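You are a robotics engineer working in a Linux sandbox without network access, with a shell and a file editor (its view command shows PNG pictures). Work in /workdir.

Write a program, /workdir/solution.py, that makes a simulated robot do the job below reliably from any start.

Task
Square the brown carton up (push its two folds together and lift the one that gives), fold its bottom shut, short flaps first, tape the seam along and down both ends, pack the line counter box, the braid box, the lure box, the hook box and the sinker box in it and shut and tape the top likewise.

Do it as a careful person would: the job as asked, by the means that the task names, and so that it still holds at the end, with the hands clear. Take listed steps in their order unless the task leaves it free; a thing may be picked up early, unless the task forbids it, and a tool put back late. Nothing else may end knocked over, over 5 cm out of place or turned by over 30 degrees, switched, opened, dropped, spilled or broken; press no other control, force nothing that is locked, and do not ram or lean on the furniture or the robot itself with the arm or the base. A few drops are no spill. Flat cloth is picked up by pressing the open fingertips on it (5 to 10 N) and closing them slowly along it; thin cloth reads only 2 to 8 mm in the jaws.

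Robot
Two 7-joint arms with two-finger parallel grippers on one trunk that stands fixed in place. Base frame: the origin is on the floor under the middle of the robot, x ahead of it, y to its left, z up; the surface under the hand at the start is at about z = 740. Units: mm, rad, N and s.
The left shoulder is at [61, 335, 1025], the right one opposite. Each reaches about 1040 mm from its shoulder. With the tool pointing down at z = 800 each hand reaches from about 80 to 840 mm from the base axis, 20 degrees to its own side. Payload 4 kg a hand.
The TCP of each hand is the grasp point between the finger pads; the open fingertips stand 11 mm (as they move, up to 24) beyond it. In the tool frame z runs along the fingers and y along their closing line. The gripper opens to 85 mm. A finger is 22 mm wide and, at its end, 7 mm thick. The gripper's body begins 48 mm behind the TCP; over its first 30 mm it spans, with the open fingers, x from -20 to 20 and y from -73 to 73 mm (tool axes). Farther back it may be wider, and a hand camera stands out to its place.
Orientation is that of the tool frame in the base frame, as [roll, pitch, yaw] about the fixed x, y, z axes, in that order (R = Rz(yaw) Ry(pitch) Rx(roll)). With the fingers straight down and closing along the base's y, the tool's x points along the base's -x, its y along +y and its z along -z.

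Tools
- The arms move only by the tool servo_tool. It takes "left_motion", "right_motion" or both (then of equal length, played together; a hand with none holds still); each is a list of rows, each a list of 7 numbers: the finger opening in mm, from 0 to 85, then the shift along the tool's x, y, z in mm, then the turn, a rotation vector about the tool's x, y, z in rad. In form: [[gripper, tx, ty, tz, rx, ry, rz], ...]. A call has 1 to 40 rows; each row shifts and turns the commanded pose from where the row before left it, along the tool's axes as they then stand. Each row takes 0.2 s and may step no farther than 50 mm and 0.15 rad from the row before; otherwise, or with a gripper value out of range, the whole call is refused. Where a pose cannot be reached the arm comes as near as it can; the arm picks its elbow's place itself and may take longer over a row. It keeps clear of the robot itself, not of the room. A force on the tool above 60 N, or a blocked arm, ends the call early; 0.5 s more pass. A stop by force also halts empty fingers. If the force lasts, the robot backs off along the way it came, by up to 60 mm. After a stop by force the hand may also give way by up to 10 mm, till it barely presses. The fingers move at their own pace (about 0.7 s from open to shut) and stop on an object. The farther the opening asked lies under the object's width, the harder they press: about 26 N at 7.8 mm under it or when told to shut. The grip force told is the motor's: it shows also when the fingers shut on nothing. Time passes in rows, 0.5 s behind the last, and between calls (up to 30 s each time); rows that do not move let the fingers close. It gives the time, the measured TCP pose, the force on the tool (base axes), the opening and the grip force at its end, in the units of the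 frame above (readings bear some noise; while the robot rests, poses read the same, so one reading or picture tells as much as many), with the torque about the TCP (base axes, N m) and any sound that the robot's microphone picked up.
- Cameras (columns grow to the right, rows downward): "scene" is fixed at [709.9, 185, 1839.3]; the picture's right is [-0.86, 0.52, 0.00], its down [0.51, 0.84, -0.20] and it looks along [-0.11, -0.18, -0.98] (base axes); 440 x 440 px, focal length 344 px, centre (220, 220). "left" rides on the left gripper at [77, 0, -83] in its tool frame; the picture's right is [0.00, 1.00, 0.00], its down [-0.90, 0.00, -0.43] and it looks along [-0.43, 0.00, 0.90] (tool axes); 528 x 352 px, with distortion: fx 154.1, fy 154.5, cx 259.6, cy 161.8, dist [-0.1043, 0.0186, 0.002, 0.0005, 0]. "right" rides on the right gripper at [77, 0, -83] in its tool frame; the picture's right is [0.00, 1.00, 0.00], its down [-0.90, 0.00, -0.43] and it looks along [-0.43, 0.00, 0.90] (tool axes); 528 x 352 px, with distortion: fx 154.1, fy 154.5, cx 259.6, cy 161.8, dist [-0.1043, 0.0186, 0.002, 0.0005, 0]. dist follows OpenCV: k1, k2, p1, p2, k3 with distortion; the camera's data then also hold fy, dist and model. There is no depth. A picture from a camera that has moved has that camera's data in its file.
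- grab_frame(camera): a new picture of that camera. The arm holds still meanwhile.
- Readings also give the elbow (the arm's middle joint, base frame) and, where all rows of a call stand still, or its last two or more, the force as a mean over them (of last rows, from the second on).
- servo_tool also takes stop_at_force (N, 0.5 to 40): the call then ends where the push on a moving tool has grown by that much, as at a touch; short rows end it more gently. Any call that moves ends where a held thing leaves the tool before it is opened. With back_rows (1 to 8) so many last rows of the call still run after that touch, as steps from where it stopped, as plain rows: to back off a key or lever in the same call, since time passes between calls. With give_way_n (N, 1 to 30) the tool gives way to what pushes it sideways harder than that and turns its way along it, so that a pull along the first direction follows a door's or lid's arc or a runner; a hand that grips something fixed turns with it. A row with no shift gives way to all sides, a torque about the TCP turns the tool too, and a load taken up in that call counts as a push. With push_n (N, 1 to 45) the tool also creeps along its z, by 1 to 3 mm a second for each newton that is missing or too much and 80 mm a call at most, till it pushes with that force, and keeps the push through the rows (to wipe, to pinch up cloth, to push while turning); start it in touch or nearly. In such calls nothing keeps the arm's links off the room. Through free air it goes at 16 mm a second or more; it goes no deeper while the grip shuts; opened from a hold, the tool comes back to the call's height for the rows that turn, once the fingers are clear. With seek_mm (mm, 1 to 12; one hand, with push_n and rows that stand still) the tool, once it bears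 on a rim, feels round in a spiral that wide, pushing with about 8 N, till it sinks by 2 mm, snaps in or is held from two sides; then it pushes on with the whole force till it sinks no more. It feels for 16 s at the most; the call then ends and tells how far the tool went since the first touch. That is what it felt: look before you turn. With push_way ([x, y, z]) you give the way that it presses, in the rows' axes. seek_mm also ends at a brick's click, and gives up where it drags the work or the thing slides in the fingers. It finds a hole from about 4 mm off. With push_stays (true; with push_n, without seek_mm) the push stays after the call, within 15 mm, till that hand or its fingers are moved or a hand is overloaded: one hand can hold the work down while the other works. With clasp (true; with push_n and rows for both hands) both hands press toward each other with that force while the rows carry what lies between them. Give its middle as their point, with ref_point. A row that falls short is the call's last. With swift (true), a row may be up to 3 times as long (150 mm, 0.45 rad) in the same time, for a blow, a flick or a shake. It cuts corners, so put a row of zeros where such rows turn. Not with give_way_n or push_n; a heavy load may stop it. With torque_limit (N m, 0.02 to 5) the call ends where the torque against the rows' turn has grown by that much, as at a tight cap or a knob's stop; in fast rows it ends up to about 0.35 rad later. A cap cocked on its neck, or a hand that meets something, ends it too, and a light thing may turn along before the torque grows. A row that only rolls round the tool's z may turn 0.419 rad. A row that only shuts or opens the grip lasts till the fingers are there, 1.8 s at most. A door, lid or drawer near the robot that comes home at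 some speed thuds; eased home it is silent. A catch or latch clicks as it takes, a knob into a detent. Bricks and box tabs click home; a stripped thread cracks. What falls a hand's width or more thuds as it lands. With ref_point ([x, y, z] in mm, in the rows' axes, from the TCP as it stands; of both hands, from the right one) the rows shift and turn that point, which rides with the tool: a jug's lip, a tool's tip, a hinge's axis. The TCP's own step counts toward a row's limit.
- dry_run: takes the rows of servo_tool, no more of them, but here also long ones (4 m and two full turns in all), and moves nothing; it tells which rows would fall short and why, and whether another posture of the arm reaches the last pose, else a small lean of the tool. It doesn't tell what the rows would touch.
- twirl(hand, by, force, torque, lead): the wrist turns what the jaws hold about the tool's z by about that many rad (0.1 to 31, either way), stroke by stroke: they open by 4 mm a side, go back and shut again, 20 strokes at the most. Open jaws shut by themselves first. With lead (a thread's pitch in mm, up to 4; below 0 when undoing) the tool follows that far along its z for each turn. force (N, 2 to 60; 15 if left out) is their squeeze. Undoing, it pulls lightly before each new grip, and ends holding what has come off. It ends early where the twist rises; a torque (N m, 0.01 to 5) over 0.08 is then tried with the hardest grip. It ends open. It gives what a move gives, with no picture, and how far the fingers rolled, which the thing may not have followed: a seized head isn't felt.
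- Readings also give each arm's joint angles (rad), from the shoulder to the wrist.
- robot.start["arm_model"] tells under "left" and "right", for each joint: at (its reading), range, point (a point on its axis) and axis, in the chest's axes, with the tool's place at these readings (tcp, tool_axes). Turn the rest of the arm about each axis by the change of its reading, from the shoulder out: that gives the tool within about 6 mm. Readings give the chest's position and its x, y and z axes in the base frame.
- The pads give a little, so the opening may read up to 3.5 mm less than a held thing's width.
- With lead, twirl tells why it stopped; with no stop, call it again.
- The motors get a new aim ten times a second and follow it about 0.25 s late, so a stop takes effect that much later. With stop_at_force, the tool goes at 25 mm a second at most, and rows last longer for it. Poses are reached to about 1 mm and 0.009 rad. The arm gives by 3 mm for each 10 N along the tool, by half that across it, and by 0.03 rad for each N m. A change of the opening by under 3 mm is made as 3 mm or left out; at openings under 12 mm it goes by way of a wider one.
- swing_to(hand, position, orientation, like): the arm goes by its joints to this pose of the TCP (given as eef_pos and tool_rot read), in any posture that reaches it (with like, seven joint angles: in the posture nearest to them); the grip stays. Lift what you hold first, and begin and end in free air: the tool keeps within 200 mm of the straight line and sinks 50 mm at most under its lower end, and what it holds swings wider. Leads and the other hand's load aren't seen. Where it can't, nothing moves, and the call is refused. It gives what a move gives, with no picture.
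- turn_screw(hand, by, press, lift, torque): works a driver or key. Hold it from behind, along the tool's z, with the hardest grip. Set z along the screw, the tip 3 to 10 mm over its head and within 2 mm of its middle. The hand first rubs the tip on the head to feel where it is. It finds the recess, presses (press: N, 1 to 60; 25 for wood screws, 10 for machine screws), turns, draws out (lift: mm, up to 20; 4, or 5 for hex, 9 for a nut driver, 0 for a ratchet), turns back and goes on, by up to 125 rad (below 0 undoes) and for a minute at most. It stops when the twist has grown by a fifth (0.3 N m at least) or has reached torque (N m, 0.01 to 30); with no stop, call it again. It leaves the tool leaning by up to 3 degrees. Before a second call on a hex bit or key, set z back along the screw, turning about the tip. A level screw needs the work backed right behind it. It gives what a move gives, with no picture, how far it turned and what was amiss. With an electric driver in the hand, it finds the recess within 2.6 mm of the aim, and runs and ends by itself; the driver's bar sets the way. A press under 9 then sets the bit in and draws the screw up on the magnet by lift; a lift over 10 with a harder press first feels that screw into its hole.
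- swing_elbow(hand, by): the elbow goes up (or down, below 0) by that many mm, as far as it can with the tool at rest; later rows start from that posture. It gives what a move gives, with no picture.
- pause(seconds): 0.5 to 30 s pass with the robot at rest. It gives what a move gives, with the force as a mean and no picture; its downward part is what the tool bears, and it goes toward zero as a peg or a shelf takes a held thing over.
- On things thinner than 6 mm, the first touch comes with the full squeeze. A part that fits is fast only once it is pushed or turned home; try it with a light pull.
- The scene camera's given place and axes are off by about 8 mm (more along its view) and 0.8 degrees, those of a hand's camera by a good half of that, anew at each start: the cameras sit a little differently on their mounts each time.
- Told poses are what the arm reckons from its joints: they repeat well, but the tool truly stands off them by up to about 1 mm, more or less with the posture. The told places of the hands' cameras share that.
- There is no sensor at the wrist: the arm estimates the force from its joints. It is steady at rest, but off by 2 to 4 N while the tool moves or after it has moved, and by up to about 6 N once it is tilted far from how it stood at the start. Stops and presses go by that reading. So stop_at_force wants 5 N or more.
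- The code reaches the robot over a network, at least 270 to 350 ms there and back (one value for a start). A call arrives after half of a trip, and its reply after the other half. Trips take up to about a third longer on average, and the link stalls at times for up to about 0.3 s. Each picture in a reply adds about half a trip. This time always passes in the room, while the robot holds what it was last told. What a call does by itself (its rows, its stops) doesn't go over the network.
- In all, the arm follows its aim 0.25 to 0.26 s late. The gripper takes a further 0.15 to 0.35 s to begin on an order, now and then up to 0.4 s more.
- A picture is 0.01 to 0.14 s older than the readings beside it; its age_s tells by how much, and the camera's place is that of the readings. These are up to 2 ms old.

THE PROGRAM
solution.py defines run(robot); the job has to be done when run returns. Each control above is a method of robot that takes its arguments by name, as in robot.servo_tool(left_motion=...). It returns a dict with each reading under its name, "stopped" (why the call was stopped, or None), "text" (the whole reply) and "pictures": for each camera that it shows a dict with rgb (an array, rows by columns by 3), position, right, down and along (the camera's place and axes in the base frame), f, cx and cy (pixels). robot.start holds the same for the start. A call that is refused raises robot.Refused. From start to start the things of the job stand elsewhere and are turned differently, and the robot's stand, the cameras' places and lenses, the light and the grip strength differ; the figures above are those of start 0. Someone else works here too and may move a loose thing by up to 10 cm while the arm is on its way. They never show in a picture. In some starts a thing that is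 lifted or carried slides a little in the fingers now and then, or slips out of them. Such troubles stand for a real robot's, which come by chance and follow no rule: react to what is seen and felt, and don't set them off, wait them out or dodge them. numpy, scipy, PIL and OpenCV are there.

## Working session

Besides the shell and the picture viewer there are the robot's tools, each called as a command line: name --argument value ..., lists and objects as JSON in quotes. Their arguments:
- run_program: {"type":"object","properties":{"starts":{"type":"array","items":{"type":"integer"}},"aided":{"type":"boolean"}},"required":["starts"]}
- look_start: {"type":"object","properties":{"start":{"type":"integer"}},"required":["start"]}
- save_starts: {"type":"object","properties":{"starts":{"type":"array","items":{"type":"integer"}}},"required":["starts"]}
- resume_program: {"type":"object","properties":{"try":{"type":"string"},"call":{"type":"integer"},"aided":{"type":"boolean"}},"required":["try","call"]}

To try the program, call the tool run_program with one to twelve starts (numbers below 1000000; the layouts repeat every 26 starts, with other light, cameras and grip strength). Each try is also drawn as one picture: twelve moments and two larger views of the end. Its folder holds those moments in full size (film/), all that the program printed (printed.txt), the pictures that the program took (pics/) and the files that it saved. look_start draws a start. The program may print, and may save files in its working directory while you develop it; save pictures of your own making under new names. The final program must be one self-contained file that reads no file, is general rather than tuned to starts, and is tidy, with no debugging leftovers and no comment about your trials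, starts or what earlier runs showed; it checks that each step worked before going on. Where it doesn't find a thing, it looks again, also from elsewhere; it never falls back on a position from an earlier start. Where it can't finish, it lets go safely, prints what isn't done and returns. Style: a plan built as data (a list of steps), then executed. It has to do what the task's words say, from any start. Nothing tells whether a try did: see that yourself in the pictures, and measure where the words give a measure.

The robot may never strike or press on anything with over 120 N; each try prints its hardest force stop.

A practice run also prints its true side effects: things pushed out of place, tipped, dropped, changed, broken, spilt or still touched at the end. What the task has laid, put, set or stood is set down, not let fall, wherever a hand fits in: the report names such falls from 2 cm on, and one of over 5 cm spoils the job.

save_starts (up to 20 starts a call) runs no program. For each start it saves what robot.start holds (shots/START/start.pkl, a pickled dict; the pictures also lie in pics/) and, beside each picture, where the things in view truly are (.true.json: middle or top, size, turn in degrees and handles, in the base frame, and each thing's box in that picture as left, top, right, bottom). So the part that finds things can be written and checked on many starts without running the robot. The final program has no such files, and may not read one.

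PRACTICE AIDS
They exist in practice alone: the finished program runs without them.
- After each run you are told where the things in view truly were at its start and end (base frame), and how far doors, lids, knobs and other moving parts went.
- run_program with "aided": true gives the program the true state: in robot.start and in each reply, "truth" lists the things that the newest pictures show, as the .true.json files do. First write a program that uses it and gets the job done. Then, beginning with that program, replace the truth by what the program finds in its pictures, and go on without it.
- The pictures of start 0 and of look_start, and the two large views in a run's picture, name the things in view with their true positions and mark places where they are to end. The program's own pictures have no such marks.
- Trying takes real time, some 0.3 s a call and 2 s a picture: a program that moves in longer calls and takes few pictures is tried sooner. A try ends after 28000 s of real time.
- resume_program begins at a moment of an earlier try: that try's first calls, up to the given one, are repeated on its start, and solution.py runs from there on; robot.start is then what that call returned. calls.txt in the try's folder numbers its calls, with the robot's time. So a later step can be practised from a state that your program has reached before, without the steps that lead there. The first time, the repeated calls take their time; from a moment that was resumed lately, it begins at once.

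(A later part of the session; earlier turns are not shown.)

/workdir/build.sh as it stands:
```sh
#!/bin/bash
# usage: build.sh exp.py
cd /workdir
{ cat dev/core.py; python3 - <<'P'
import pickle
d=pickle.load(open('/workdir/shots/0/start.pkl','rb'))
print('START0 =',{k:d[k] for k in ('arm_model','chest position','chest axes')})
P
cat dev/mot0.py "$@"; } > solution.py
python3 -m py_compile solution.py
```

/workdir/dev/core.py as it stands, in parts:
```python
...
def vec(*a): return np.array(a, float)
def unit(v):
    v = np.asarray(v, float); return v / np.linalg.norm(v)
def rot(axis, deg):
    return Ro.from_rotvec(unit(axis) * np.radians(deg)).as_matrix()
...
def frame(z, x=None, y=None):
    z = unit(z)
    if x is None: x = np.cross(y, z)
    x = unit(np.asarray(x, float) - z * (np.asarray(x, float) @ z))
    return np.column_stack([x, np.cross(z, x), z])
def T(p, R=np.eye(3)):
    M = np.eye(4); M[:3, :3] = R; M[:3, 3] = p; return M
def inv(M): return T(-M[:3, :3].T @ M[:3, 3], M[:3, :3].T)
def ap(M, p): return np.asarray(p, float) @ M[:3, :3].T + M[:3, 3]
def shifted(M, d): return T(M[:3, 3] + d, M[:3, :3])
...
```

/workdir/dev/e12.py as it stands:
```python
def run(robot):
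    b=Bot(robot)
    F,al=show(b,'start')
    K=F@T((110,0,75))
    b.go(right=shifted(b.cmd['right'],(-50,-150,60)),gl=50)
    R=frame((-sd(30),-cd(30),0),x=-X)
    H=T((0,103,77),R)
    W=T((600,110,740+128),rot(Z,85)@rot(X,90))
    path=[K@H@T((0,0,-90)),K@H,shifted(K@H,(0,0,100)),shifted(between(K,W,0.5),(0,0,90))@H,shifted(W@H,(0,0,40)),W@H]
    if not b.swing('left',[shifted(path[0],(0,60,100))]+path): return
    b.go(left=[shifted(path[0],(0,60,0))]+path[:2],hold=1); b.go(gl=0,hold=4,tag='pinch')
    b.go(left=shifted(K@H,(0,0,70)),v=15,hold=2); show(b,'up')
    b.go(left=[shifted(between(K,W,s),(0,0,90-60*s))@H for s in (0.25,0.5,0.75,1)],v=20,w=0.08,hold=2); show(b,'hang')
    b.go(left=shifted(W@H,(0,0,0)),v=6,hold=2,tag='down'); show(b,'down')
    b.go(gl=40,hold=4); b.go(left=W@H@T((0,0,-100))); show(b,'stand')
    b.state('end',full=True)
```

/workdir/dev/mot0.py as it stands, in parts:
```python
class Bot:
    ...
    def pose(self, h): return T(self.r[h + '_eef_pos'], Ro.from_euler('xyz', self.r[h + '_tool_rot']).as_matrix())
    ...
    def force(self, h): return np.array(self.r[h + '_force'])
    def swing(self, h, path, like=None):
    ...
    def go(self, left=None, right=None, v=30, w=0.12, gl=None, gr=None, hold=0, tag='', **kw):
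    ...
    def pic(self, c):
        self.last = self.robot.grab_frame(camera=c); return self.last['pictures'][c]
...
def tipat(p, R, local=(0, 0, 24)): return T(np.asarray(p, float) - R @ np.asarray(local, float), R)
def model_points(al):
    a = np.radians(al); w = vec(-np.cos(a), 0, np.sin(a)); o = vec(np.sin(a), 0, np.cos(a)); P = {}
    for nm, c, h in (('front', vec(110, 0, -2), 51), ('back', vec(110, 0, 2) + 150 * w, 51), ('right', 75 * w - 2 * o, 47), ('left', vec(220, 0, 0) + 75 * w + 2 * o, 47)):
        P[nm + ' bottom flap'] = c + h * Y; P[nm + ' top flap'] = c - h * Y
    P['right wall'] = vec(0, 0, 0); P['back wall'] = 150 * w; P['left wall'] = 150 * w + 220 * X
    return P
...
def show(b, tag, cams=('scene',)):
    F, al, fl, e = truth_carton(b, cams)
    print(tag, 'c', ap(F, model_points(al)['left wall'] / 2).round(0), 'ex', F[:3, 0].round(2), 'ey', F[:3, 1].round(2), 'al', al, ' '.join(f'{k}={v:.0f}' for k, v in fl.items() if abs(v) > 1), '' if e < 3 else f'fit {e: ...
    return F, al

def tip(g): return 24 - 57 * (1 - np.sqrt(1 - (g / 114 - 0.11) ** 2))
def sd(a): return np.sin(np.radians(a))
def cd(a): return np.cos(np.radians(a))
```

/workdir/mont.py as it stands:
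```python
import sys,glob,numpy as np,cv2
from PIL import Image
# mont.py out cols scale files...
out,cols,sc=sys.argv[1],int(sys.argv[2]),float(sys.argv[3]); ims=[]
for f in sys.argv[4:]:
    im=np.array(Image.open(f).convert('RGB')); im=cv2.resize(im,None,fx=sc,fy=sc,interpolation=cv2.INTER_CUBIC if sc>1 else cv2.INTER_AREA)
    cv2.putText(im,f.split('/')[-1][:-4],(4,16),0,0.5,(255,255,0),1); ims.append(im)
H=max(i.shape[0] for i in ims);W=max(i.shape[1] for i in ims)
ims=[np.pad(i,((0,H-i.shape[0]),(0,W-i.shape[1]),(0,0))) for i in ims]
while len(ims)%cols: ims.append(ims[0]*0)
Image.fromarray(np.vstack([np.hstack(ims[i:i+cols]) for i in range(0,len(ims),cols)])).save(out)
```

resume_program --try "runs/016_start4" --call 53 --aided true

```text
start 4: the program ran to its end; ended at 211 s after 15 calls; force stops 0; side effects: none; picture: runs/017_start4/film.png
truly, at the start (base frame, mm): line counter box middle [513.0, -251.0, 760.0], turned 64.0 degrees; brown carton inside top [619.0, 230.0, 818.0], turned -135.0 degrees; braid box middle [497.0, -80.0, 758.0], turned -42.0 degrees; lure box middle [428.0, -128.0, 754.0], turned 106.0 degrees; hook box middle [606.0, -115.0, 752.0], turned -115.0 degrees; sinker box middle [336.0, 93.0, 754.0], turned 129.0 degrees; brown carton left bottom flap middle [615.0, 283.0, 748.0], turned to 0.0 degrees (shut 90.0, open 0.0); brown carton front bottom flap middle [588.0, 261.0, 742.0], turned to 0.0 degrees (shut 90.0, open 0.0); brown carton back bottom flap middle [482.0, 155.0, 751.0], turned to 0.0 degrees (shut 90.0, open 0.0); brown carton left wall middle [675.0, 223.0, 748.0], turned to 2.0 degrees (shut 90.0, open 0.0); brown carton back wall middle [545.0, 92.0, 751.0], turned to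 178.0 degrees (shut 90.0, open 0.0); brown carton left top flap middle [735.0, 163.0, 748.0], turned to 0.0 degrees (shut 90.0, open 0.0); brown carton front top flap middle [713.0, 135.0, 742.0], turned to 0.0 degrees (shut 90.0, open 0.0); brown carton back top flap middle [607.0, 29.0, 751.0], turned to 0.0 degrees (shut 90.0, open 0.0)
truly, at the end (base frame, mm): brown carton middle [525.0, 121.0, 866.0], turned -95.0 degrees; line counter box middle [513.0, -251.0, 760.0], turned 64.0 degrees; brown carton inside top [602.0, 115.0, 911.0], turned -95.0 degrees; braid box middle [497.0, -80.0, 758.0], turned -42.0 degrees; lure box middle [428.0, -128.0, 754.0], turned 106.0 degrees; hook box middle [606.0, -115.0, 752.0], turned -115.0 degrees; sinker box middle [336.0, 93.0, 754.0], turned 129.0 degrees; brown carton back bottom flap middle [678.0, 104.0, 955.0], turned to -0.4 degrees (shut 90.0, open 0.0); brown carton left bottom flap middle [611.0, 224.0, 951.0], turned to -0.0 degrees (shut 90.0, open 0.0); brown carton front bottom flap middle [525.0, 121.0, 955.0], turned to 0.1 degrees (shut 90.0, open 0.0); brown carton back wall middle [678.0, 104.0, 866.0], turned to 91.7 degrees (shut 90.0, open 0.0); brown carton right bottom flap middle [592.0, 1.0, 951.0], turned to -0.0 degrees (shut 90.0, open 0.0); brown carton left wall middle [611.0, 224.0, 866.0], turned to 88.3 degrees (shut 90.0, open 0.0); brown carton right wall middle [592.0, 1.0, 866.0], turned to 88.3 degrees (shut 90.0, open 0.0); brown carton back top flap middle [678.0, 104.0, 778.0], turned to 0.0 degrees (shut 90.0, open 0.0); brown carton left top flap middle [611.0, 224.0, 782.0], turned to -0.0 degrees (shut 90.0, open 0.0)
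truly, parts that move: brown carton left bottom flap turns from 90 (shut) to 0 (open) degrees: 0 at the start, 0 to 0 on the way, -0 at the end; brown carton front bottom flap turns from 90 (shut) to 0 (open) degrees: 0 at the start, 0 to 0.1 on the way, 0.1 at the end; brown carton back bottom flap turns from 90 (shut) to 0 (open) degrees: 0 at the start, -2.7 to 1.2 on the way, -0.4 at the end; brown carton left wall turns from 90 (shut) to 0 (open) degrees: 2 at the start, 2 to 135 on the way, 88.3 at the end; brown carton back wall turns from 90 (shut) to 0 (open) degrees: 178 at the start, 45 to 178 on the way, 91.7 at the end; brown carton left top flap turns from 90 (shut) to 0 (open) degrees: 0 at the start, 0 to 0 on the way, -0 at the end; brown carton front top flap turns from 90 (shut) to 0 (open) degrees: 0 at the start, 0 to 0 on the way, 0 at the end; brown carton back top flap turns from 90 (shut) to 0 (open) degrees: 0 at the start, 0 to 0 on the way, 0 at the end
start c [554. 103. 819.] ex [0.71 0.7  0.  ] ey [-0.7   0.71  0.  ] al 90.3  
pinch t 193.6   l: p [480. 176. 896.] e [-0.7  0.  -0. ] F [ 1.4 -0.7  2.4] g 3.6 
up c [553. 104. 887.] ex [ 0.71  0.7  -0.  ] ey [-0.7   0.71  0.02] al 90.2 bb=1 
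hang c [603. 112. 894.] ex [ 0.09  1.   -0.  ] ey [-0.05  0.01  1.  ] al 88.6 bb=-3 
down t 205.1   l: p [677. 103. 971.] e [-0.  -0.1  0.2] F [ 0.6 -1.   1.7] g 3.6 
down c [601. 113. 867.] ex [ 0.08  1.   -0.  ] ey [-0.01  0.    1.  ] al 88.4  
stand c [602. 113. 866.] ex [0.08 1.   0.  ] ey [-0. -0.  1.] al 88.3  
end bbf=-0 btf=0 bw=92 fbf=0 lbf=-0 ltf=-0 lw=88 rbf=-0 rw=88 in [602.0, 115.0, 911.0] -95.0
    back bottom flap [678.0, 104.0, 955.0] [678.0, 104.0, 917.0] [-0.08, -1.0, 0.0]
    back top flap [678.0, 104.0, 778.0] [678.0, 104.0, 816.0] [0.08, 1.0, 0.0]
    back wall [678.0, 104.0, 866.0] [667.0, -5.0, 866.0] [0.0, 0.0, 1.0]
    front bottom flap [525.0, 121.0, 955.0] [525.0, 121.0, 917.0] [0.08, 1.0, 0.0]
    left bottom flap [611.0, 224.0, 951.0] [611.0, 224.0, 913.0] [0.99, -0.11, 0.0]
    left top flap [611.0, 224.0, 782.0] [611.0, 224.0, 820.0] [-0.99, 0.11, 0.0]
    left wall [611.0, 224.0, 866.0] [685.0, 214.0, 866.0] [0.0, 0.0, 1.0]
    right bottom flap [592.0, 1.0, 951.0] [592.0, 1.0, 913.0] [-0.99, 0.11, 0.0]
    right wall [592.0, 1.0, 866.0] [518.0, 11.0, 866.0] [0.0, 0.0, 1.0]
```

```bash
cd /workdir
tail -2 runs/017_start4/calls.txt; cat >> dev/mot0.py <<'E'
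def touch(p, n, R, g=0):
    return tipat(np.asarray(p) + n * (11 * abs(n @ R[:, 0]) + (g / 2 + 7) * abs(n @ R[:, 1])), R, (0, 0, tip(g)))
def work_frame(b, tag='', cams=('scene',)):
    F, al = show(b, tag, cams); K = F @ T(model_points(al)['left wall'] / 2)
    ex = K[:3, 0].copy(); ex[2] = 0; ex = unit(ex) * np.sign(ex[1] + 0.3 * ex[0])
    return T(K[:3, 3], np.column_stack([ex, np.cross(Z, ex), Z]))
def on_flap(o, beta, r):
    h = o * 112 + 47 * Z if abs(o[0]) > 0.5 else o * 77 + 51 * Z
    n = cd(beta) * o + sd(beta) * Z
    return h + r * (cd(beta) * Z - sd(beta) * o) + 2 * n, n
E
cat > dev/e13.py <<'E'
def run(robot):
    b=Bot(robot)
    W=work_frame(b,'start')
    def fr(s): print(s,*[f"{h[0]} F {(W[:3,:3].T@b.r[h+'_force']).round(0)}" for h in ('left','right')],end=' ')
    def short(s,beta,off=0):
        o=s*X; lam=np.interp(beta,[0,90,135],[40,25,15]); R=frame(-sd(lam)*o-cd(lam)*Z,x=o)
        p,n=on_flap(o,beta,60); return W@touch(p+off*n,n,R)
    b.go(gl=0,gr=0,hold=2)
    for h,s in (('right',-1),('left',1)):
        b.swing(h,[shifted(short(s,0,40),(0,0,120)),short(s,0,20),short(s,90),short(s,135)])
    b.go(left=[short(1,0,30),short(1,0,5)],right=[short(-1,0,30),short(-1,0,5)])
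    for B in ([10,20,30],[45,60],[75,90],[105,120],[128,135]):
        b.go(left=[short(1,a) for a in B],right=[short(-1,a) for a in B],v=8,hold=2); fr(B[-1]); show(b,'')
    b.r=robot.pause(seconds=10); fr('held')
    B=[120,100,80]
    b.go(left=[short(1,a,3) for a in B],right=[short(-1,a,3) for a in B],v=10)
    b.go(left=shifted(short(1,70,3),(0,0,110)),right=shifted(short(-1,70,3),(0,0,110)),v=15)
    W=work_frame(b,'free')
E
./build.sh dev/e13.py
```

```text
67 210.1 s grab_frame
68 210.7 s grab_frame
```

resume_program --try "runs/017_start4" --call 66 --aided true

```text
start 4: the program ran to its end; ended at 260 s after 19 calls; force stops 0; side effects: none; picture: runs/018_start4/film.png
truly, at the start (base frame, mm): line counter box middle [513.0, -251.0, 760.0], turned 64.0 degrees; brown carton inside top [619.0, 230.0, 818.0], turned -135.0 degrees; braid box middle [497.0, -80.0, 758.0], turned -42.0 degrees; lure box middle [428.0, -128.0, 754.0], turned 106.0 degrees; hook box middle [606.0, -115.0, 752.0], turned -115.0 degrees; sinker box middle [336.0, 93.0, 754.0], turned 129.0 degrees; brown carton left bottom flap middle [615.0, 283.0, 748.0], turned to 0.0 degrees (shut 90.0, open 0.0); brown carton front bottom flap middle [588.0, 261.0, 742.0], turned to 0.0 degrees (shut 90.0, open 0.0); brown carton back bottom flap middle [482.0, 155.0, 751.0], turned to 0.0 degrees (shut 90.0, open 0.0); brown carton left wall middle [675.0, 223.0, 748.0], turned to 2.0 degrees (shut 90.0, open 0.0); brown carton back wall middle [545.0, 92.0, 751.0], turned to 178.0 degrees (shut 90.0, open 0.0); brown carton left top flap middle [735.0, 163.0, 748.0], turned to 0.0 degrees (shut 90.0, open 0.0); brown carton front top flap middle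 [713.0, 135.0, 742.0], turned to 0.0 degrees (shut 90.0, open 0.0); brown carton back top flap middle [607.0, 29.0, 751.0], turned to 0.0 degrees (shut 90.0, open 0.0)
truly, at the end (base frame, mm): brown carton middle [525.0, 120.0, 866.0], turned -95.0 degrees; line counter box middle [513.0, -251.0, 760.0], turned 64.0 degrees; brown carton inside top [602.0, 114.0, 911.0], turned -95.0 degrees; braid box middle [497.0, -80.0, 758.0], turned -42.0 degrees; lure box middle [428.0, -128.0, 754.0], turned 106.0 degrees; hook box middle [606.0, -115.0, 752.0], turned -115.0 degrees; sinker box middle [336.0, 93.0, 754.0], turned 129.0 degrees; brown carton right bottom flap middle [596.0, 39.0, 920.0], turned to 79.7 degrees (shut 90.0, open 0.0); brown carton left bottom flap middle [607.0, 187.0, 920.0], turned to 79.9 degrees (shut 90.0, open 0.0); brown carton front bottom flap middle [525.0, 120.0, 955.0], turned to 0.1 degrees (shut 90.0, open 0.0); brown carton back bottom flap middle [678.0, 105.0, 955.0], turned to -0.4 degrees (shut 90.0, open 0.0); brown carton right wall middle [592.0, 1.0, 866.0], turned to 88.9 degrees (shut 90.0, open 0.0); brown carton left wall middle [611.0, 224.0, 866.0], turned to 88.9 degrees (shut 90.0, open 0.0); brown carton back wall middle [678.0, 105.0, 866.0], turned to 91.1 degrees (shut 90.0, open 0.0); brown carton right top flap middle [592.0, 1.0, 782.0], turned to -0.0 degrees (shut 90.0, open 0.0); brown carton left top flap middle [611.0, 224.0, 782.0], turned to -0.0 degrees (shut 90.0, open 0.0)
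truly, parts that move: brown carton left bottom flap turns from 90 (shut) to 0 (open) degrees: 0 at the start, 0 to 132.6 on the way, 79.9 at the end; brown carton front bottom flap turns from 90 (shut) to 0 (open) degrees: 0 at the start, 0 to 0.1 on the way, 0.1 at the end; brown carton back bottom flap turns from 90 (shut) to 0 (open) degrees: 0 at the start, -2.7 to 1.2 on the way, -0.4 at the end; brown carton left wall turns from 90 (shut) to 0 (open) degrees: 2 at the start, 2 to 90.3 on the way, 88.9 at the end; brown carton back wall turns from 90 (shut) to 0 (open) degrees: 178 at the start, 89.7 to 178 on the way, 91.1 at the end; brown carton left top flap turns from 90 (shut) to 0 (open) degrees: 0 at the start, 0 to 0 on the way, -0 at the end; brown carton front top flap turns from 90 (shut) to 0 (open) degrees: 0 at the start, 0 to 1.1 on the way, 1.1 at the end; brown carton back top flap turns from 90 (shut) to 0 (open) degrees: 0 at the start, 0 to 0 on the way, 0 at the end
start c [602. 113. 866.] ex [0.08 1.   0.  ] ey [-0. -0.  1.] al 88.3  
30 l F [ 4. -2.  2.] r F [-7. -0. -1.]  c [602. 113. 866.] ex [0.08 1.   0.  ] ey [ 0. -0.  1.] al 89.0 lb=29 rb=28 
60 l F [ 1. -1.  5.] r F [-6.  0.  3.]  c [601. 113. 866.] ex [0.08 1.   0.  ] ey [ 0. -0.  1.] al 89.0 lb=59 rb=59 
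90 l F [1. 0. 6.] r F [-4.  1.  2.]  c [602. 113. 866.] ex [0.08 1.   0.  ] ey [ 0. -0.  1.] al 89.0 lb=88 rb=87 
120 l F [ 1. -1.  6.] r F [-2. -1.  4.]  c [602. 113. 866.] ex [0.08 1.   0.  ] ey [ 0. -0.  1.] al 89.0 lb=118 rb=117 
135 l F [-1. -1.  5.] r F [-1. -0.  3.]  c [601. 113. 866.] ex [0.08 1.   0.  ] ey [ 0. -0.  1.] al 89.0 lb=132 rb=132 
held l F [-1. -1.  4.] r F [-1. -0.  2.] free c [601. 113. 866.] ex [0.08 1.   0.  ] ey [ 0. -0.  1.] al 88.9 lb=80 rb=80
```

```bash
cd /workdir
tail -2 runs/018_start4/calls.txt; cat > dev/e14.py <<'E'
def run(robot):
    b=Bot(robot); b.grip={'left':0,'right':0}
    W=work_frame(b,'start')
    def fr(s): print(s,*[f"{h[0]} F {(W[:3,:3].T@b.r[h+'_force']).round(1)}" for h in ('left','right')],end=' ')
    def long(s,beta,off=0):
        o=-s*Y; lam=35; R=frame(-sd(lam)*s*X-cd(lam)*Z,x=s*X)
        p,n=on_flap(o,beta,58); return W@touch(p+off*n+s*X*np.interp(beta,[30,80],[-3,15]),n,R)
    def both(B,off=0,up=0,**k): b.go(left=[shifted(long(1,a,off),up*Z) for a in B],right=[shifted(long(-1,a,off),up*Z) for a in B],**k)
    both([0],20,60); both([0],12); fr('free')
    for B in ([0,10,20,30],[45,60],[75,85],[90],[94],[98]):
        both(B,v=8,hold=2); fr(B[-1]); show(b,'')
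    both([93],v=8)
    for k in range(3):
        b.r=robot.pause(seconds=30); fr('held'); b.r=robot.pause(seconds=30); fr('held')
        both([80,65,50,35],3,v=10); show(b,'rel')
        if k<2: both([50,65,80,93],v=10)
    both([35],3,100)
E
./build.sh dev/e14.py
```

```text
84 259.2 s servo_tool
85 259.6 s grab_frame
```

resume_program --try "runs/018_start4" --call 84 --aided true

```text
start 4: the program ran to its end; ended at 482 s after 31 calls; force stops 0; side effects: none; picture: runs/019_start4/film.png
truly, at the start (base frame, mm): line counter box middle [513.0, -251.0, 760.0], turned 64.0 degrees; brown carton inside top [619.0, 230.0, 818.0], turned -135.0 degrees; braid box middle [497.0, -80.0, 758.0], turned -42.0 degrees; lure box middle [428.0, -128.0, 754.0], turned 106.0 degrees; hook box middle [606.0, -115.0, 752.0], turned -115.0 degrees; sinker box middle [336.0, 93.0, 754.0], turned 129.0 degrees; brown carton left bottom flap middle [615.0, 283.0, 748.0], turned to 0.0 degrees (shut 90.0, open 0.0); brown carton front bottom flap middle [588.0, 261.0, 742.0], turned to 0.0 degrees (shut 90.0, open 0.0); brown carton back bottom flap middle [482.0, 155.0, 751.0], turned to 0.0 degrees (shut 90.0, open 0.0); brown carton left wall middle [675.0, 223.0, 748.0], turned to 2.0 degrees (shut 90.0, open 0.0); brown carton back wall middle [545.0, 92.0, 751.0], turned to 178.0 degrees (shut 90.0, open 0.0); brown carton left top flap middle [735.0, 163.0, 748.0], turned to 0.0 degrees (shut 90.0, open 0.0); brown carton front top flap middle [713.0, 135.0, 742.0], turned to 0.0 degrees (shut 90.0, open 0.0); brown carton back top flap middle [607.0, 29.0, 751.0], turned to 0.0 degrees (shut 90.0, open 0.0)
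truly, at the end (base frame, mm): brown carton middle [522.0, 108.0, 866.0], turned -83.0 degrees; line counter box middle [513.0, -251.0, 760.0], turned 64.0 degrees; brown carton inside top [598.0, 117.0, 911.0], turned -83.0 degrees; braid box middle [497.0, -80.0, 758.0], turned -42.0 degrees; lure box middle [428.0, -128.0, 754.0], turned 106.0 degrees; hook box middle [606.0, -115.0, 752.0], turned -115.0 degrees; sinker box middle [336.0, 93.0, 754.0], turned 129.0 degrees; brown carton back bottom flap middle [644.0, 123.0, 940.0], turned to 53.1 degrees (shut 90.0, open 0.0); brown carton front bottom flap middle [552.0, 112.0, 940.0], turned to 53.1 degrees (shut 90.0, open 0.0); brown carton right bottom flap middle [607.0, 44.0, 915.0], turned to 87.4 degrees (shut 90.0, open 0.0); brown carton left bottom flap middle [589.0, 190.0, 915.0], turned to 87.4 degrees (shut 90.0, open 0.0); brown carton back wall middle [675.0, 126.0, 866.0], turned to 90.3 degrees (shut 90.0, open 0.0); brown carton right wall middle [612.0, 6.0, 866.0], turned to 89.7 degrees (shut 90.0, open 0.0); brown carton left wall middle [584.0, 228.0, 866.0], turned to 89.7 degrees (shut 90.0, open 0.0); brown carton back top flap middle [674.0, 126.0, 778.0], turned to 0.4 degrees (shut 90.0, open 0.0); brown carton front top flap middle [522.0, 108.0, 778.0], turned to 0.8 degrees (shut 90.0, open 0.0)
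truly, parts that move: brown carton left bottom flap turns from 90 (shut) to 0 (open) degrees: 0 at the start, 0 to 132.8 on the way, 87.4 at the end; brown carton front bottom flap turns from 90 (shut) to 0 (open) degrees: 0 at the start, 0 to 90.3 on the way, 53.1 at the end; brown carton back bottom flap turns from 90 (shut) to 0 (open) degrees: 0 at the start, -0.4 to 90.3 on the way, 53.1 at the end; brown carton left wall turns from 90 (shut) to 0 (open) degrees: 2 at the start, 2 to 92.4 on the way, 89.7 at the end; brown carton back wall turns from 90 (shut) to 0 (open) degrees: 178 at the start, 87.6 to 178 on the way, 90.3 at the end; brown carton left top flap turns from 90 (shut) to 0 (open) degrees: 0 at the start, 0 to 0 on the way, -0 at the end; brown carton front top flap turns from 90 (shut) to 0 (open) degrees: 0 at the start, 0 to 1 on the way, 0.8 at the end; brown carton back top flap turns from 90 (shut) to 0 (open) degrees: 0 at the start, 0 to 1.7 on the way, 0.4 at the end
start c [602. 114. 866.] ex [ 0.09  1.   -0.  ] ey [ 0. -0.  1.] al 88.9 lb=80 rb=80 
free l F [-0.1 -1.2  1.9] r F [-1.9  0.9 -0.4] 30 l F [  1.8 -21.8   1.6] r F [-6.1 22.6  1.9]  c [602. 120. 868.] ex [0.08 1.   0.  ] ey [-0.03  0.    1.  ] al 89.9 bb=20 fb=20 lb=81 rb=81 
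 t 269.7 stopped in row 8 (right hand): the arm was blocked (hand on something   l: p [664. 133. 991.] e [29.   0.6 15.5] F [ 6.1 -0.8  4.2] g 0.0 r: p [536. 112. 989.] e [-31.7  16.7  14. ] F [-5.9 -2.9  1.9] g 0.0 
60 l F [-0.3 -6.1  4.2] r F [-3.4  5.6  1.9]  c [600. 124. 866.] ex [-0.  1.  0.] ey [ 0. -0.  1.] al 89.9 bb=24 bt=2 fb=25 lb=84 rb=83 
85 l F [-2.3 -4.   7.1] r F [-1.3  1.9  4. ]  c [598. 118. 866.] ex [-0.11  0.99  0.  ] ey [ 0. -0.  1.] al 92.4 bb=82 fb=82 lb=90 rb=90 
90 l F [-1.6 -2.5  7.5] r F [0.8 2.1 3.2]  c [598. 118. 866.] ex [-0.11  0.99  0.  ] ey [ 0. -0.  1.] al 92.4 bb=87 fb=87 lb=90 rb=90 
94 l F [-1.7 -3.   9. ] r F [-0.2  3.7  4.9]  c [598. 118. 866.] ex [-0.11  0.99  0.  ] ey [ 0. -0.  1.] al 92.4 bb=90 fb=90 lb=90 rb=90 
98 l F [-1.5 -3.1 14. ] r F [-2.9  2.6  8.8]  c [599. 118. 866.] ex [-0.11  0.99  0.  ] ey [-0. -0.  1.] al 92.4 bb=90 fb=90 lb=90 rb=90 
held l F [-1.5 -1.6  8.5] r F [-0.8  3.2  3.3] held l F [-1.5 -1.7  8.5] r F [-0.8  2.9  3.3] rel c [598. 119. 866.] ex [-0.12  0.99  0.  ] ey [ 0. -0.  1.] al 90.5 bb=53 fb=53 lb=88 rb=88 
held l F [-1.5 -3.   8.3] r F [-1.5  0.8  4.6] held l F [-1.5 -2.9  8.3] r F [-1.5  0.9  4.6] rel c [598. 118. 866.] ex [-0.12  0.99  0.  ] ey [ 0. -0.  1.] al 89.7 bb=53 fb=53 lb=87 rb=87 
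held l F [-3.  -3.3  9.9] r F [-2.6  3.2  5.5] held l F [-2.7 -3.  10. ] r F [-2.5  3.   5.5] rel c [598. 117. 866.] ex [-0.12  0.99  0.  ] ey [ 0. -0.  1.] al 89.7 bb=53 fb=53 lb=87 rb=87
```

```bash
cd /workdir
tail -2 runs/019_start4/calls.txt; cat > dev/gun.py <<'E'
phi=45
HG=T((-55,-16,-1),frame((sd(phi),0,-cd(phi)),x=Z))
def gun_at(W,x,z,th,y=0):
    uu=-X*cd(th)-Z*sd(th); nn=-X*sd(th)+Z*cd(th)
    return W@T((x,y,z),np.column_stack([uu,nn,np.cross(uu,nn)]))@T((-140,45.5,0))@HG
def bar(W,x,z,y=-22,t=20):
    R=frame(-cd(t)*Y-sd(t)*Z,x=Z); return W@tipat((x,y,z),R,(-11,0,24))
def extra(b): return [l for l in b.r['text'].split('\n') if not l.startswith(('left_','right_','chest','time'))]
E
cat > dev/e15.py <<'E'
def run(robot):
    b=Bot(robot); b.grip={'left':0,'right':0}
    W=work_frame(b,'start')
    g=vec(937,182,769); a=np.radians(-47); u=vec(np.cos(a),np.sin(a),0); n=np.cross(Z,u)
    M=T(g,np.column_stack([u,n,Z]))@HG
    b.go(left=shifted(b.cmd['left'],(50,150,50)),gl=60)
    b.swing('right',[bar(W,40,190),bar(W,40,53),bar(W,40,100,200),bar(W,-80,53)])
    b.go(right=[bar(W,40,110)]); b.go(right=bar(W,40,50),v=8,hold=2,tag='bar'); show(b,'bar')
    b.swing('left',[shifted(M@T((0,0,-100)),(0,0,160)),M])
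    b.go(left=[shifted(M@T((0,0,-100)),(0,0,30)),M@T((0,0,-60))])
    b.go(left=M,v=15,hold=2)
    b.go(gl=0,hold=5,tag='shut')
    b.go(left=[shifted(M,(-30,0,100)),shifted(M,(-120,150,330))],v=20,tag='lift')
    path=[gun_at(W,150,200,88),gun_at(W,-160,200,88),gun_at(W,-160,-5,88),gun_at(W,-100,65,88),gun_at(W,100,65,40),gun_at(W,126,-10,35),gun_at(W,126,-10,75)]
    b.swing('left',path)
    b.go(left=path[1:3],hold=2,tag='ready'); b.pic('right'); b.pic('left'); b.pic('scene')
E
./build.sh dev/gun.py dev/e15.py
```

```text
114 479.5 s grab_frame
115 481.4 s servo_tool
```

resume_program --try "runs/019_start4" --call 115 --aided true

```text
start 4: the program ran to its end; ended at 532 s after 16 calls; force stops 0; side effects: pc carton back bottom is still touched; pc carton front bottom is still touched; pc gun is still touched; picture: runs/020_start4/film.png
truly, at the start (base frame, mm): line counter box middle [513.0, -251.0, 760.0], turned 64.0 degrees; brown carton inside top [619.0, 230.0, 818.0], turned -135.0 degrees; braid box middle [497.0, -80.0, 758.0], turned -42.0 degrees; lure box middle [428.0, -128.0, 754.0], turned 106.0 degrees; hook box middle [606.0, -115.0, 752.0], turned -115.0 degrees; sinker box middle [336.0, 93.0, 754.0], turned 129.0 degrees; brown carton left bottom flap middle [615.0, 283.0, 748.0], turned to 0.0 degrees (shut 90.0, open 0.0); brown carton front bottom flap middle [588.0, 261.0, 742.0], turned to 0.0 degrees (shut 90.0, open 0.0); brown carton back bottom flap middle [482.0, 155.0, 751.0], turned to 0.0 degrees (shut 90.0, open 0.0); brown carton left wall middle [675.0, 223.0, 748.0], turned to 2.0 degrees (shut 90.0, open 0.0); brown carton back wall middle [545.0, 92.0, 751.0], turned to 178.0 degrees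 (shut 90.0, open 0.0); brown carton left top flap middle [735.0, 163.0, 748.0], turned to 0.0 degrees (shut 90.0, open 0.0); brown carton front top flap middle [713.0, 135.0, 742.0], turned to 0.0 degrees (shut 90.0, open 0.0); brown carton back top flap middle [607.0, 29.0, 751.0], turned to 0.0 degrees (shut 90.0, open 0.0)
truly, at the end (base frame, mm): brown carton middle [517.0, 107.0, 866.0], turned -83.0 degrees; line counter box middle [513.0, -251.0, 760.0], turned 64.0 degrees; brown carton inside top [593.0, 117.0, 911.0], turned -83.0 degrees; braid box middle [497.0, -80.0, 758.0], turned -42.0 degrees; lure box middle [428.0, -128.0, 754.0], turned 106.0 degrees; hook box middle [606.0, -115.0, 752.0], turned -115.0 degrees; sinker box middle [336.0, 93.0, 754.0], turned 129.0 degrees; brown carton left bottom flap middle [584.0, 190.0, 914.0], turned to 89.5 degrees (shut 90.0, open 0.0); brown carton back bottom flap middle [631.0, 121.0, 919.0], turned to 86.5 degrees (shut 90.0, open 0.0); brown carton front bottom flap middle [554.0, 112.0, 924.0], turned to 79.2 degrees (shut 90.0, open 0.0); red tape gun middle [623.0, -85.0, 1003.0], turned -88.0 degrees; brown carton back wall middle [669.0, 126.0, 866.0], turned to 90.3 degrees (shut 90.0, open 0.0); brown carton right bottom flap middle [602.0, 43.0, 914.0], turned to 89.5 degrees (shut 90.0, open 0.0); brown carton right wall middle [607.0, 6.0, 866.0], turned to 89.7 degrees (shut 90.0, open 0.0); brown carton back top flap middle [669.0, 126.0, 778.0], turned to -0.1 degrees (shut 90.0, open 0.0); brown carton right top flap middle [607.0, 6.0, 781.0], turned to -0.0 degrees (shut 90.0, open 0.0)
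truly, parts that move: brown carton left bottom flap turns from 90 (shut) to 0 (open) degrees: 0 at the start, 0 to 90 on the way, 89.5 at the end; brown carton front bottom flap turns from 90 (shut) to 0 (open) degrees: 0 at the start, 0 to 90.3 on the way, 79.2 at the end; brown carton back bottom flap turns from 90 (shut) to 0 (open) degrees: 0 at the start, -0.4 to 90.3 on the way, 86.5 at the end; brown carton left wall turns from 90 (shut) to 0 (open) degrees: 2 at the start, 2 to 92.4 on the way, 89.7 at the end; brown carton back wall turns from 90 (shut) to 0 (open) degrees: 178 at the start, 87.6 to 178 on the way, 90.3 at the end; brown carton left top flap turns from 90 (shut) to 0 (open) degrees: 0 at the start, 0 to 0 on the way, -0 at the end; brown carton front top flap turns from 90 (shut) to 0 (open) degrees: 0 at the start, 0 to 1 on the way, 0.8 at the end; brown carton back top flap turns from 90 (shut) to 0 (open) degrees: 0 at the start, -0.3 to 1.7 on the way, -0.1 at the end
start c [598. 117. 866.] ex [-0.12  0.99 -0.  ] ey [-0.  0.  1.] al 89.7 bb=53 fb=53 lb=87 rb=87 
 t 483.9  ['left row 4 (row 4: joint 4, 6 at its end (1 is at the shoulder); short by 7.0 mm and 0.0 rad)'] l: p [ 687.  216. 1121.] e [-19.9 -54.4 -18. ] F [-0.6 -0.7  1.1] g 60.5 
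bar t 498.1   r: p [599. 157. 941.] e [ 2.1 -0.4  6.1] F [ 3.2 -1.9  6.7] g 0.0 
bar c [593. 117. 866.] ex [-0.12  0.99  0.  ] ey [-0. -0.  1.] al 89.7 bb=86 fb=79 lb=89 rb=89 
shut t 516.8   l: p [887. 212. 768.] e [-0.5  0.3  0.4] F [ 2.1 -0.7  3.3] g 22.4 
lift t 522.0   l: p [ 767.  361. 1098.] e [-0.7 -0.2  0.2] F [ 1.  -0.4 -0.6] g 22.4 
REFUSED it found no way there; nothing moved
ready t 529.9   l: p [ 621.  -65. 1058.] e [-0.5 -0.8  0.6] F [ 1.7  0.5 -1.7] g 22.4
```

```bash
cd /workdir && ls runs/020_start4/pics runs/020_start4/film && tail -5 runs/020_start4/calls.txt && python3 mont.py v/a.png 2 1.5 $(ls runs/020_start4/pics/*.png | tail -3)
```

```text
runs/020_start4/film:
00_256s.png
01_270s.png
02_312s.png
03_342s.png
04_379s.png
05_410s.png
06_477s.png
07_482s.png
08_498s.png
09_530s.png
10_531s.png
11_532s.png

runs/020_start4/pics:
156_scene.json
156_scene.png
161_scene.json
161_scene.png
170_right.json
170_right.png
171_left.json
171_left.png
172_scene.json
172_scene.png
126 522.0 s servo_tool
127 529.9 s servo_tool
128 530.2 s grab_frame
129 530.7 s grab_frame
130 531.2 s grab_frame
```

View /workdir/v/a.png

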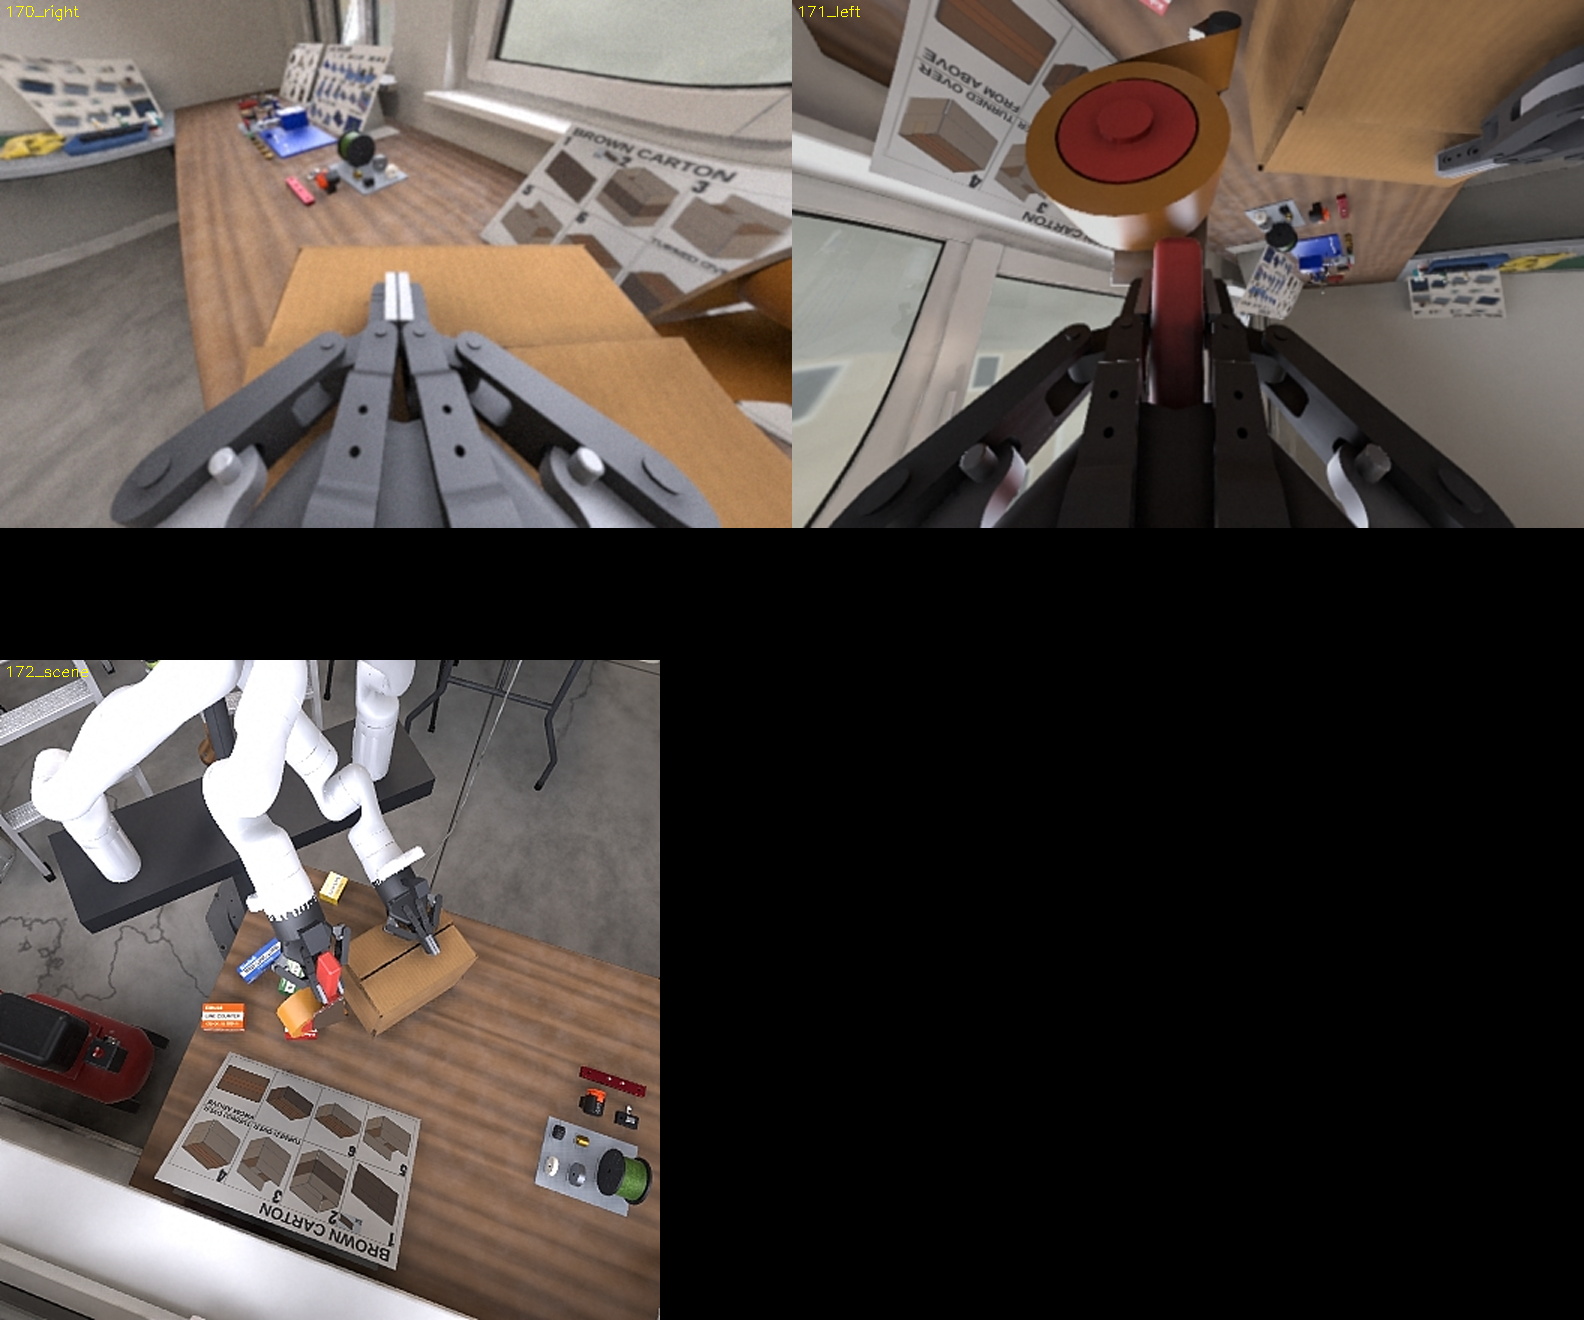

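```bash
cd /workdir
cat > dev/e16.py <<'E'
def run(robot):
    b=Bot(robot); b.grip={'left':0,'right':0}
    W=T((593,117,866),rot(Z,97))
    def rep(s):
        print(s,ap(inv(W)@b.pose('left')@inv(HG),(140,-45.5,0)).round(0),'F',(W[:3,:3].T@b.force('left')).round(0),'R',(W[:3,:3].T@b.force('right')).round(0),extra(b) or '')
    def mv(x,z,th,v=6): b.go(left=gun_at(W,x,z,th),v=v,hold=2); rep((x,z,th))
    b.go(right=bar(W,40,43,-16,15),v=4,hold=2); rep('bar')
    for x in (-135,-126,-122,-118,-114): mv(x,-5,88)
    b.pic('left')
    for z in (10,30,50): mv(-115,z,88)
    b.pic('left')
    for x,z in ((-114,58),(-105,60),(-85,58),(-60,58)): mv(x,z,88)
    b.pic('left'); b.pic('right'); show(b,'')
E
./build.sh dev/gun.py dev/e16.py
```

```text
(no output)
```

resume_program --try "runs/020_start4" --call 127 --aided true

```text
start 4: the program ran to its end; ended at 556 s after 18 calls; force stops 0; side effects: pc carton back bottom is still touched; pc gun is still touched; picture: runs/021_start4/film.png
truly, at the start (base frame, mm): line counter box middle [513.0, -251.0, 760.0], turned 64.0 degrees; brown carton inside top [619.0, 230.0, 818.0], turned -135.0 degrees; braid box middle [497.0, -80.0, 758.0], turned -42.0 degrees; lure box middle [428.0, -128.0, 754.0], turned 106.0 degrees; hook box middle [606.0, -115.0, 752.0], turned -115.0 degrees; sinker box middle [336.0, 93.0, 754.0], turned 129.0 degrees; brown carton left bottom flap middle [615.0, 283.0, 748.0], turned to 0.0 degrees (shut 90.0, open 0.0); brown carton front bottom flap middle [588.0, 261.0, 742.0], turned to 0.0 degrees (shut 90.0, open 0.0); brown carton back bottom flap middle [482.0, 155.0, 751.0], turned to 0.0 degrees (shut 90.0, open 0.0); brown carton left wall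 middle [675.0, 223.0, 748.0], turned to 2.0 degrees (shut 90.0, open 0.0); brown carton back wall middle [545.0, 92.0, 751.0], turned to 178.0 degrees (shut 90.0, open 0.0); brown carton left top flap middle [735.0, 163.0, 748.0], turned to 0.0 degrees (shut 90.0, open 0.0); brown carton front top flap middle [713.0, 135.0, 742.0], turned to 0.0 degrees (shut 90.0, open 0.0); brown carton back top flap middle [607.0, 29.0, 751.0], turned to 0.0 degrees (shut 90.0, open 0.0)
truly, at the end (base frame, mm): line counter box middle [513.0, -251.0, 760.0], turned 64.0 degrees; brown carton inside top [577.0, 123.0, 911.0], turned -85.0 degrees; braid box middle [497.0, -80.0, 758.0], turned -42.0 degrees; lure box middle [428.0, -128.0, 754.0], turned 106.0 degrees; hook box middle [606.0, -115.0, 752.0], turned -115.0 degrees; sinker box middle [336.0, 93.0, 754.0], turned 129.0 degrees; brown carton left bottom flap middle [571.0, 195.0, 913.0], turned to 90.1 degrees (shut 90.0, open 0.0); brown carton back bottom flap middle [616.0, 124.0, 917.0], turned to 90.3 degrees (shut 90.0, open 0.0); brown carton front bottom flap middle [538.0, 119.0, 917.0], turned to 88.9 degrees (shut 90.0, open 0.0); red tape gun middle [601.0, 17.0, 1073.0], turned -163.0 degrees; brown carton left wall middle [568.0, 233.0, 866.0], turned to 89.4 degrees (shut 90.0, open 0.0); brown carton back wall middle [654.0, 127.0, 866.0], turned to 90.6 degrees (shut 90.0, open 0.0); brown carton right bottom flap middle [583.0, 49.0, 913.0], turned to 90.0 degrees (shut 90.0, open 0.0); brown carton right wall middle [586.0, 10.0, 866.0], turned to 89.4 degrees (shut 90.0, open 0.0); brown carton back top flap middle [657.0, 128.0, 778.0], turned to -4.0 degrees (shut 90.0, open 0.0); brown carton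 right top flap middle [586.0, 10.0, 781.0], turned to -0.0 degrees (shut 90.0, open 0.0)
truly, parts that move: brown carton left bottom flap turns from 90 (shut) to 0 (open) degrees: 0 at the start, 0 to 90.1 on the way, 90.1 at the end; brown carton front bottom flap turns from 90 (shut) to 0 (open) degrees: 0 at the start, 0 to 88.9 on the way, 88.9 at the end; brown carton back bottom flap turns from 90 (shut) to 0 (open) degrees: 0 at the start, 0 to 90.3 on the way, 90.3 at the end; brown carton left wall turns from 90 (shut) to 0 (open) degrees: 2 at the start, 2 to 89.7 on the way, 89.4 at the end; brown carton back wall turns from 90 (shut) to 0 (open) degrees: 178 at the start, 90.2 to 178 on the way, 90.6 at the end; brown carton left top flap turns from 90 (shut) to 0 (open) degrees: 0 at the start, 0 to 0 on the way, 0 at the end; brown carton front top flap turns from 90 (shut) to 0 (open) degrees: 0 at the start, 0 to 11.3 on the way, 9 at the end; brown carton back top flap turns from 90 (shut) to 0 (open) degrees: 0 at the start, -4.2 to 0.4 on the way, -4 at the end
bar [-163.   -5.   -5.] F [ 1. -1. -1.] R [-2. -4. 15.] ["right joints allow a turn about the tool's z of: [0.175, -2.618]", 'stops so far: 1']
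(-135, -5, 88) [-135.   -1.   -5.] F [-1. -1. -1.] R [-2. -4. 15.] ["left joints allow a turn about the tool's z of: [1.396, -0.873]", 'stops so far: 1']
(-126, -5, 88) [-129.    1.   -5.] F [-2. -2. -3.] R [-2. -4. 15.] ["left joints allow a turn about the tool's z of: [1.396, -1.222]", 'stops so far: 1']
(-122, -5, 88) [-128.    1.   -6.] F [-2. -3. -2.] R [-2. -4. 15.] ["left joints allow a turn about the tool's z of: [1.396, -1.222]", 'stops so far: 1']
(-118, -5, 88) [-127.    1.   -6.] F [-5. -2. -2.] R [-1. -4. 15.] ["left joints allow a turn about the tool's z of: [1.396, -1.396]", 'stops so far: 1']
(-114, -5, 88) [-126.    1.   -5.] F [-6. -1. -1.] R [-1. -4. 14.] ["left joints allow a turn about the tool's z of: [1.396, -1.571]", 'stops so far: 1']
(-115, 10, 88) [-125.    2.    9.] F [-5. -1. -1.] R [-1. -4. 14.] ["left joints allow a turn about the tool's z of: [1.396, -1.92]", 'heard: rip', 'stops so far: 1']
(-115, 30, 88) [-125.    2.   28.] F [-5. -1. -0.] R [-1. -4. 14.] ["left joints allow a turn about the tool's z of: [1.396, -2.618]", 'heard: rip', 'stops so far: 1']
(-115, 50, 88) [-125.    2.   49.] F [-6. -1. -1.] R [-1. -4. 13.] ["left joints allow a turn about the tool's z of: [1.222, -3.316]", 'heard: rip', 'stops so far: 1']
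(-114, 58, 88) [-118.    1.   59.] F [-2.  0.  2.] R [-1. -4. 13.] ["left joints allow a turn about the tool's z of: [1.222, -3.491]", 'stops so far: 1']
(-105, 60, 88) [-116.    0.   59.] F [-4. -1.  0.] R [-1. -4. 14.] ["left joints allow a turn about the tool's z of: [1.222, -3.84]", 'stops so far: 1']
(-85, 58, 88) [-105.    1.   62.] F [-10.  -1.   3.] R [-0. -2. 15.] ["left joints allow a turn about the tool's z of: [1.222, -4.363]", 'stops so far: 1']
(-60, 58, 88) [-58.  -2.  65.] F [ 1. -2.  8.] R [ 4. -3. 16.] ["left joints allow a turn about the tool's z of: [1.222, -5.061]", 'heard: rip', 'stops so far: 1']
 c [577. 122. 866.] ex [-0.08  1.   -0.  ] ey [-0. -0.  1.] al 89.4 bb=90 bt=-4 fb=89 lb=90 rb=90
```

```bash
cd /workdir && python3 mont.py v/a.png 2 1.4 $(ls runs/021_start4/pics/*.png | tail -5 | head -4); tail -8 runs/021_start4/calls.txt | tr '\n' ';'
```

```text
138 546.3 s grab_frame;139 548.1 s servo_tool;140 549.7 s servo_tool;141 551.8 s servo_tool;142 554.1 s servo_tool;143 554.4 s grab_frame;144 554.9 s grab_frame;145 555.5 s grab_frame;
```

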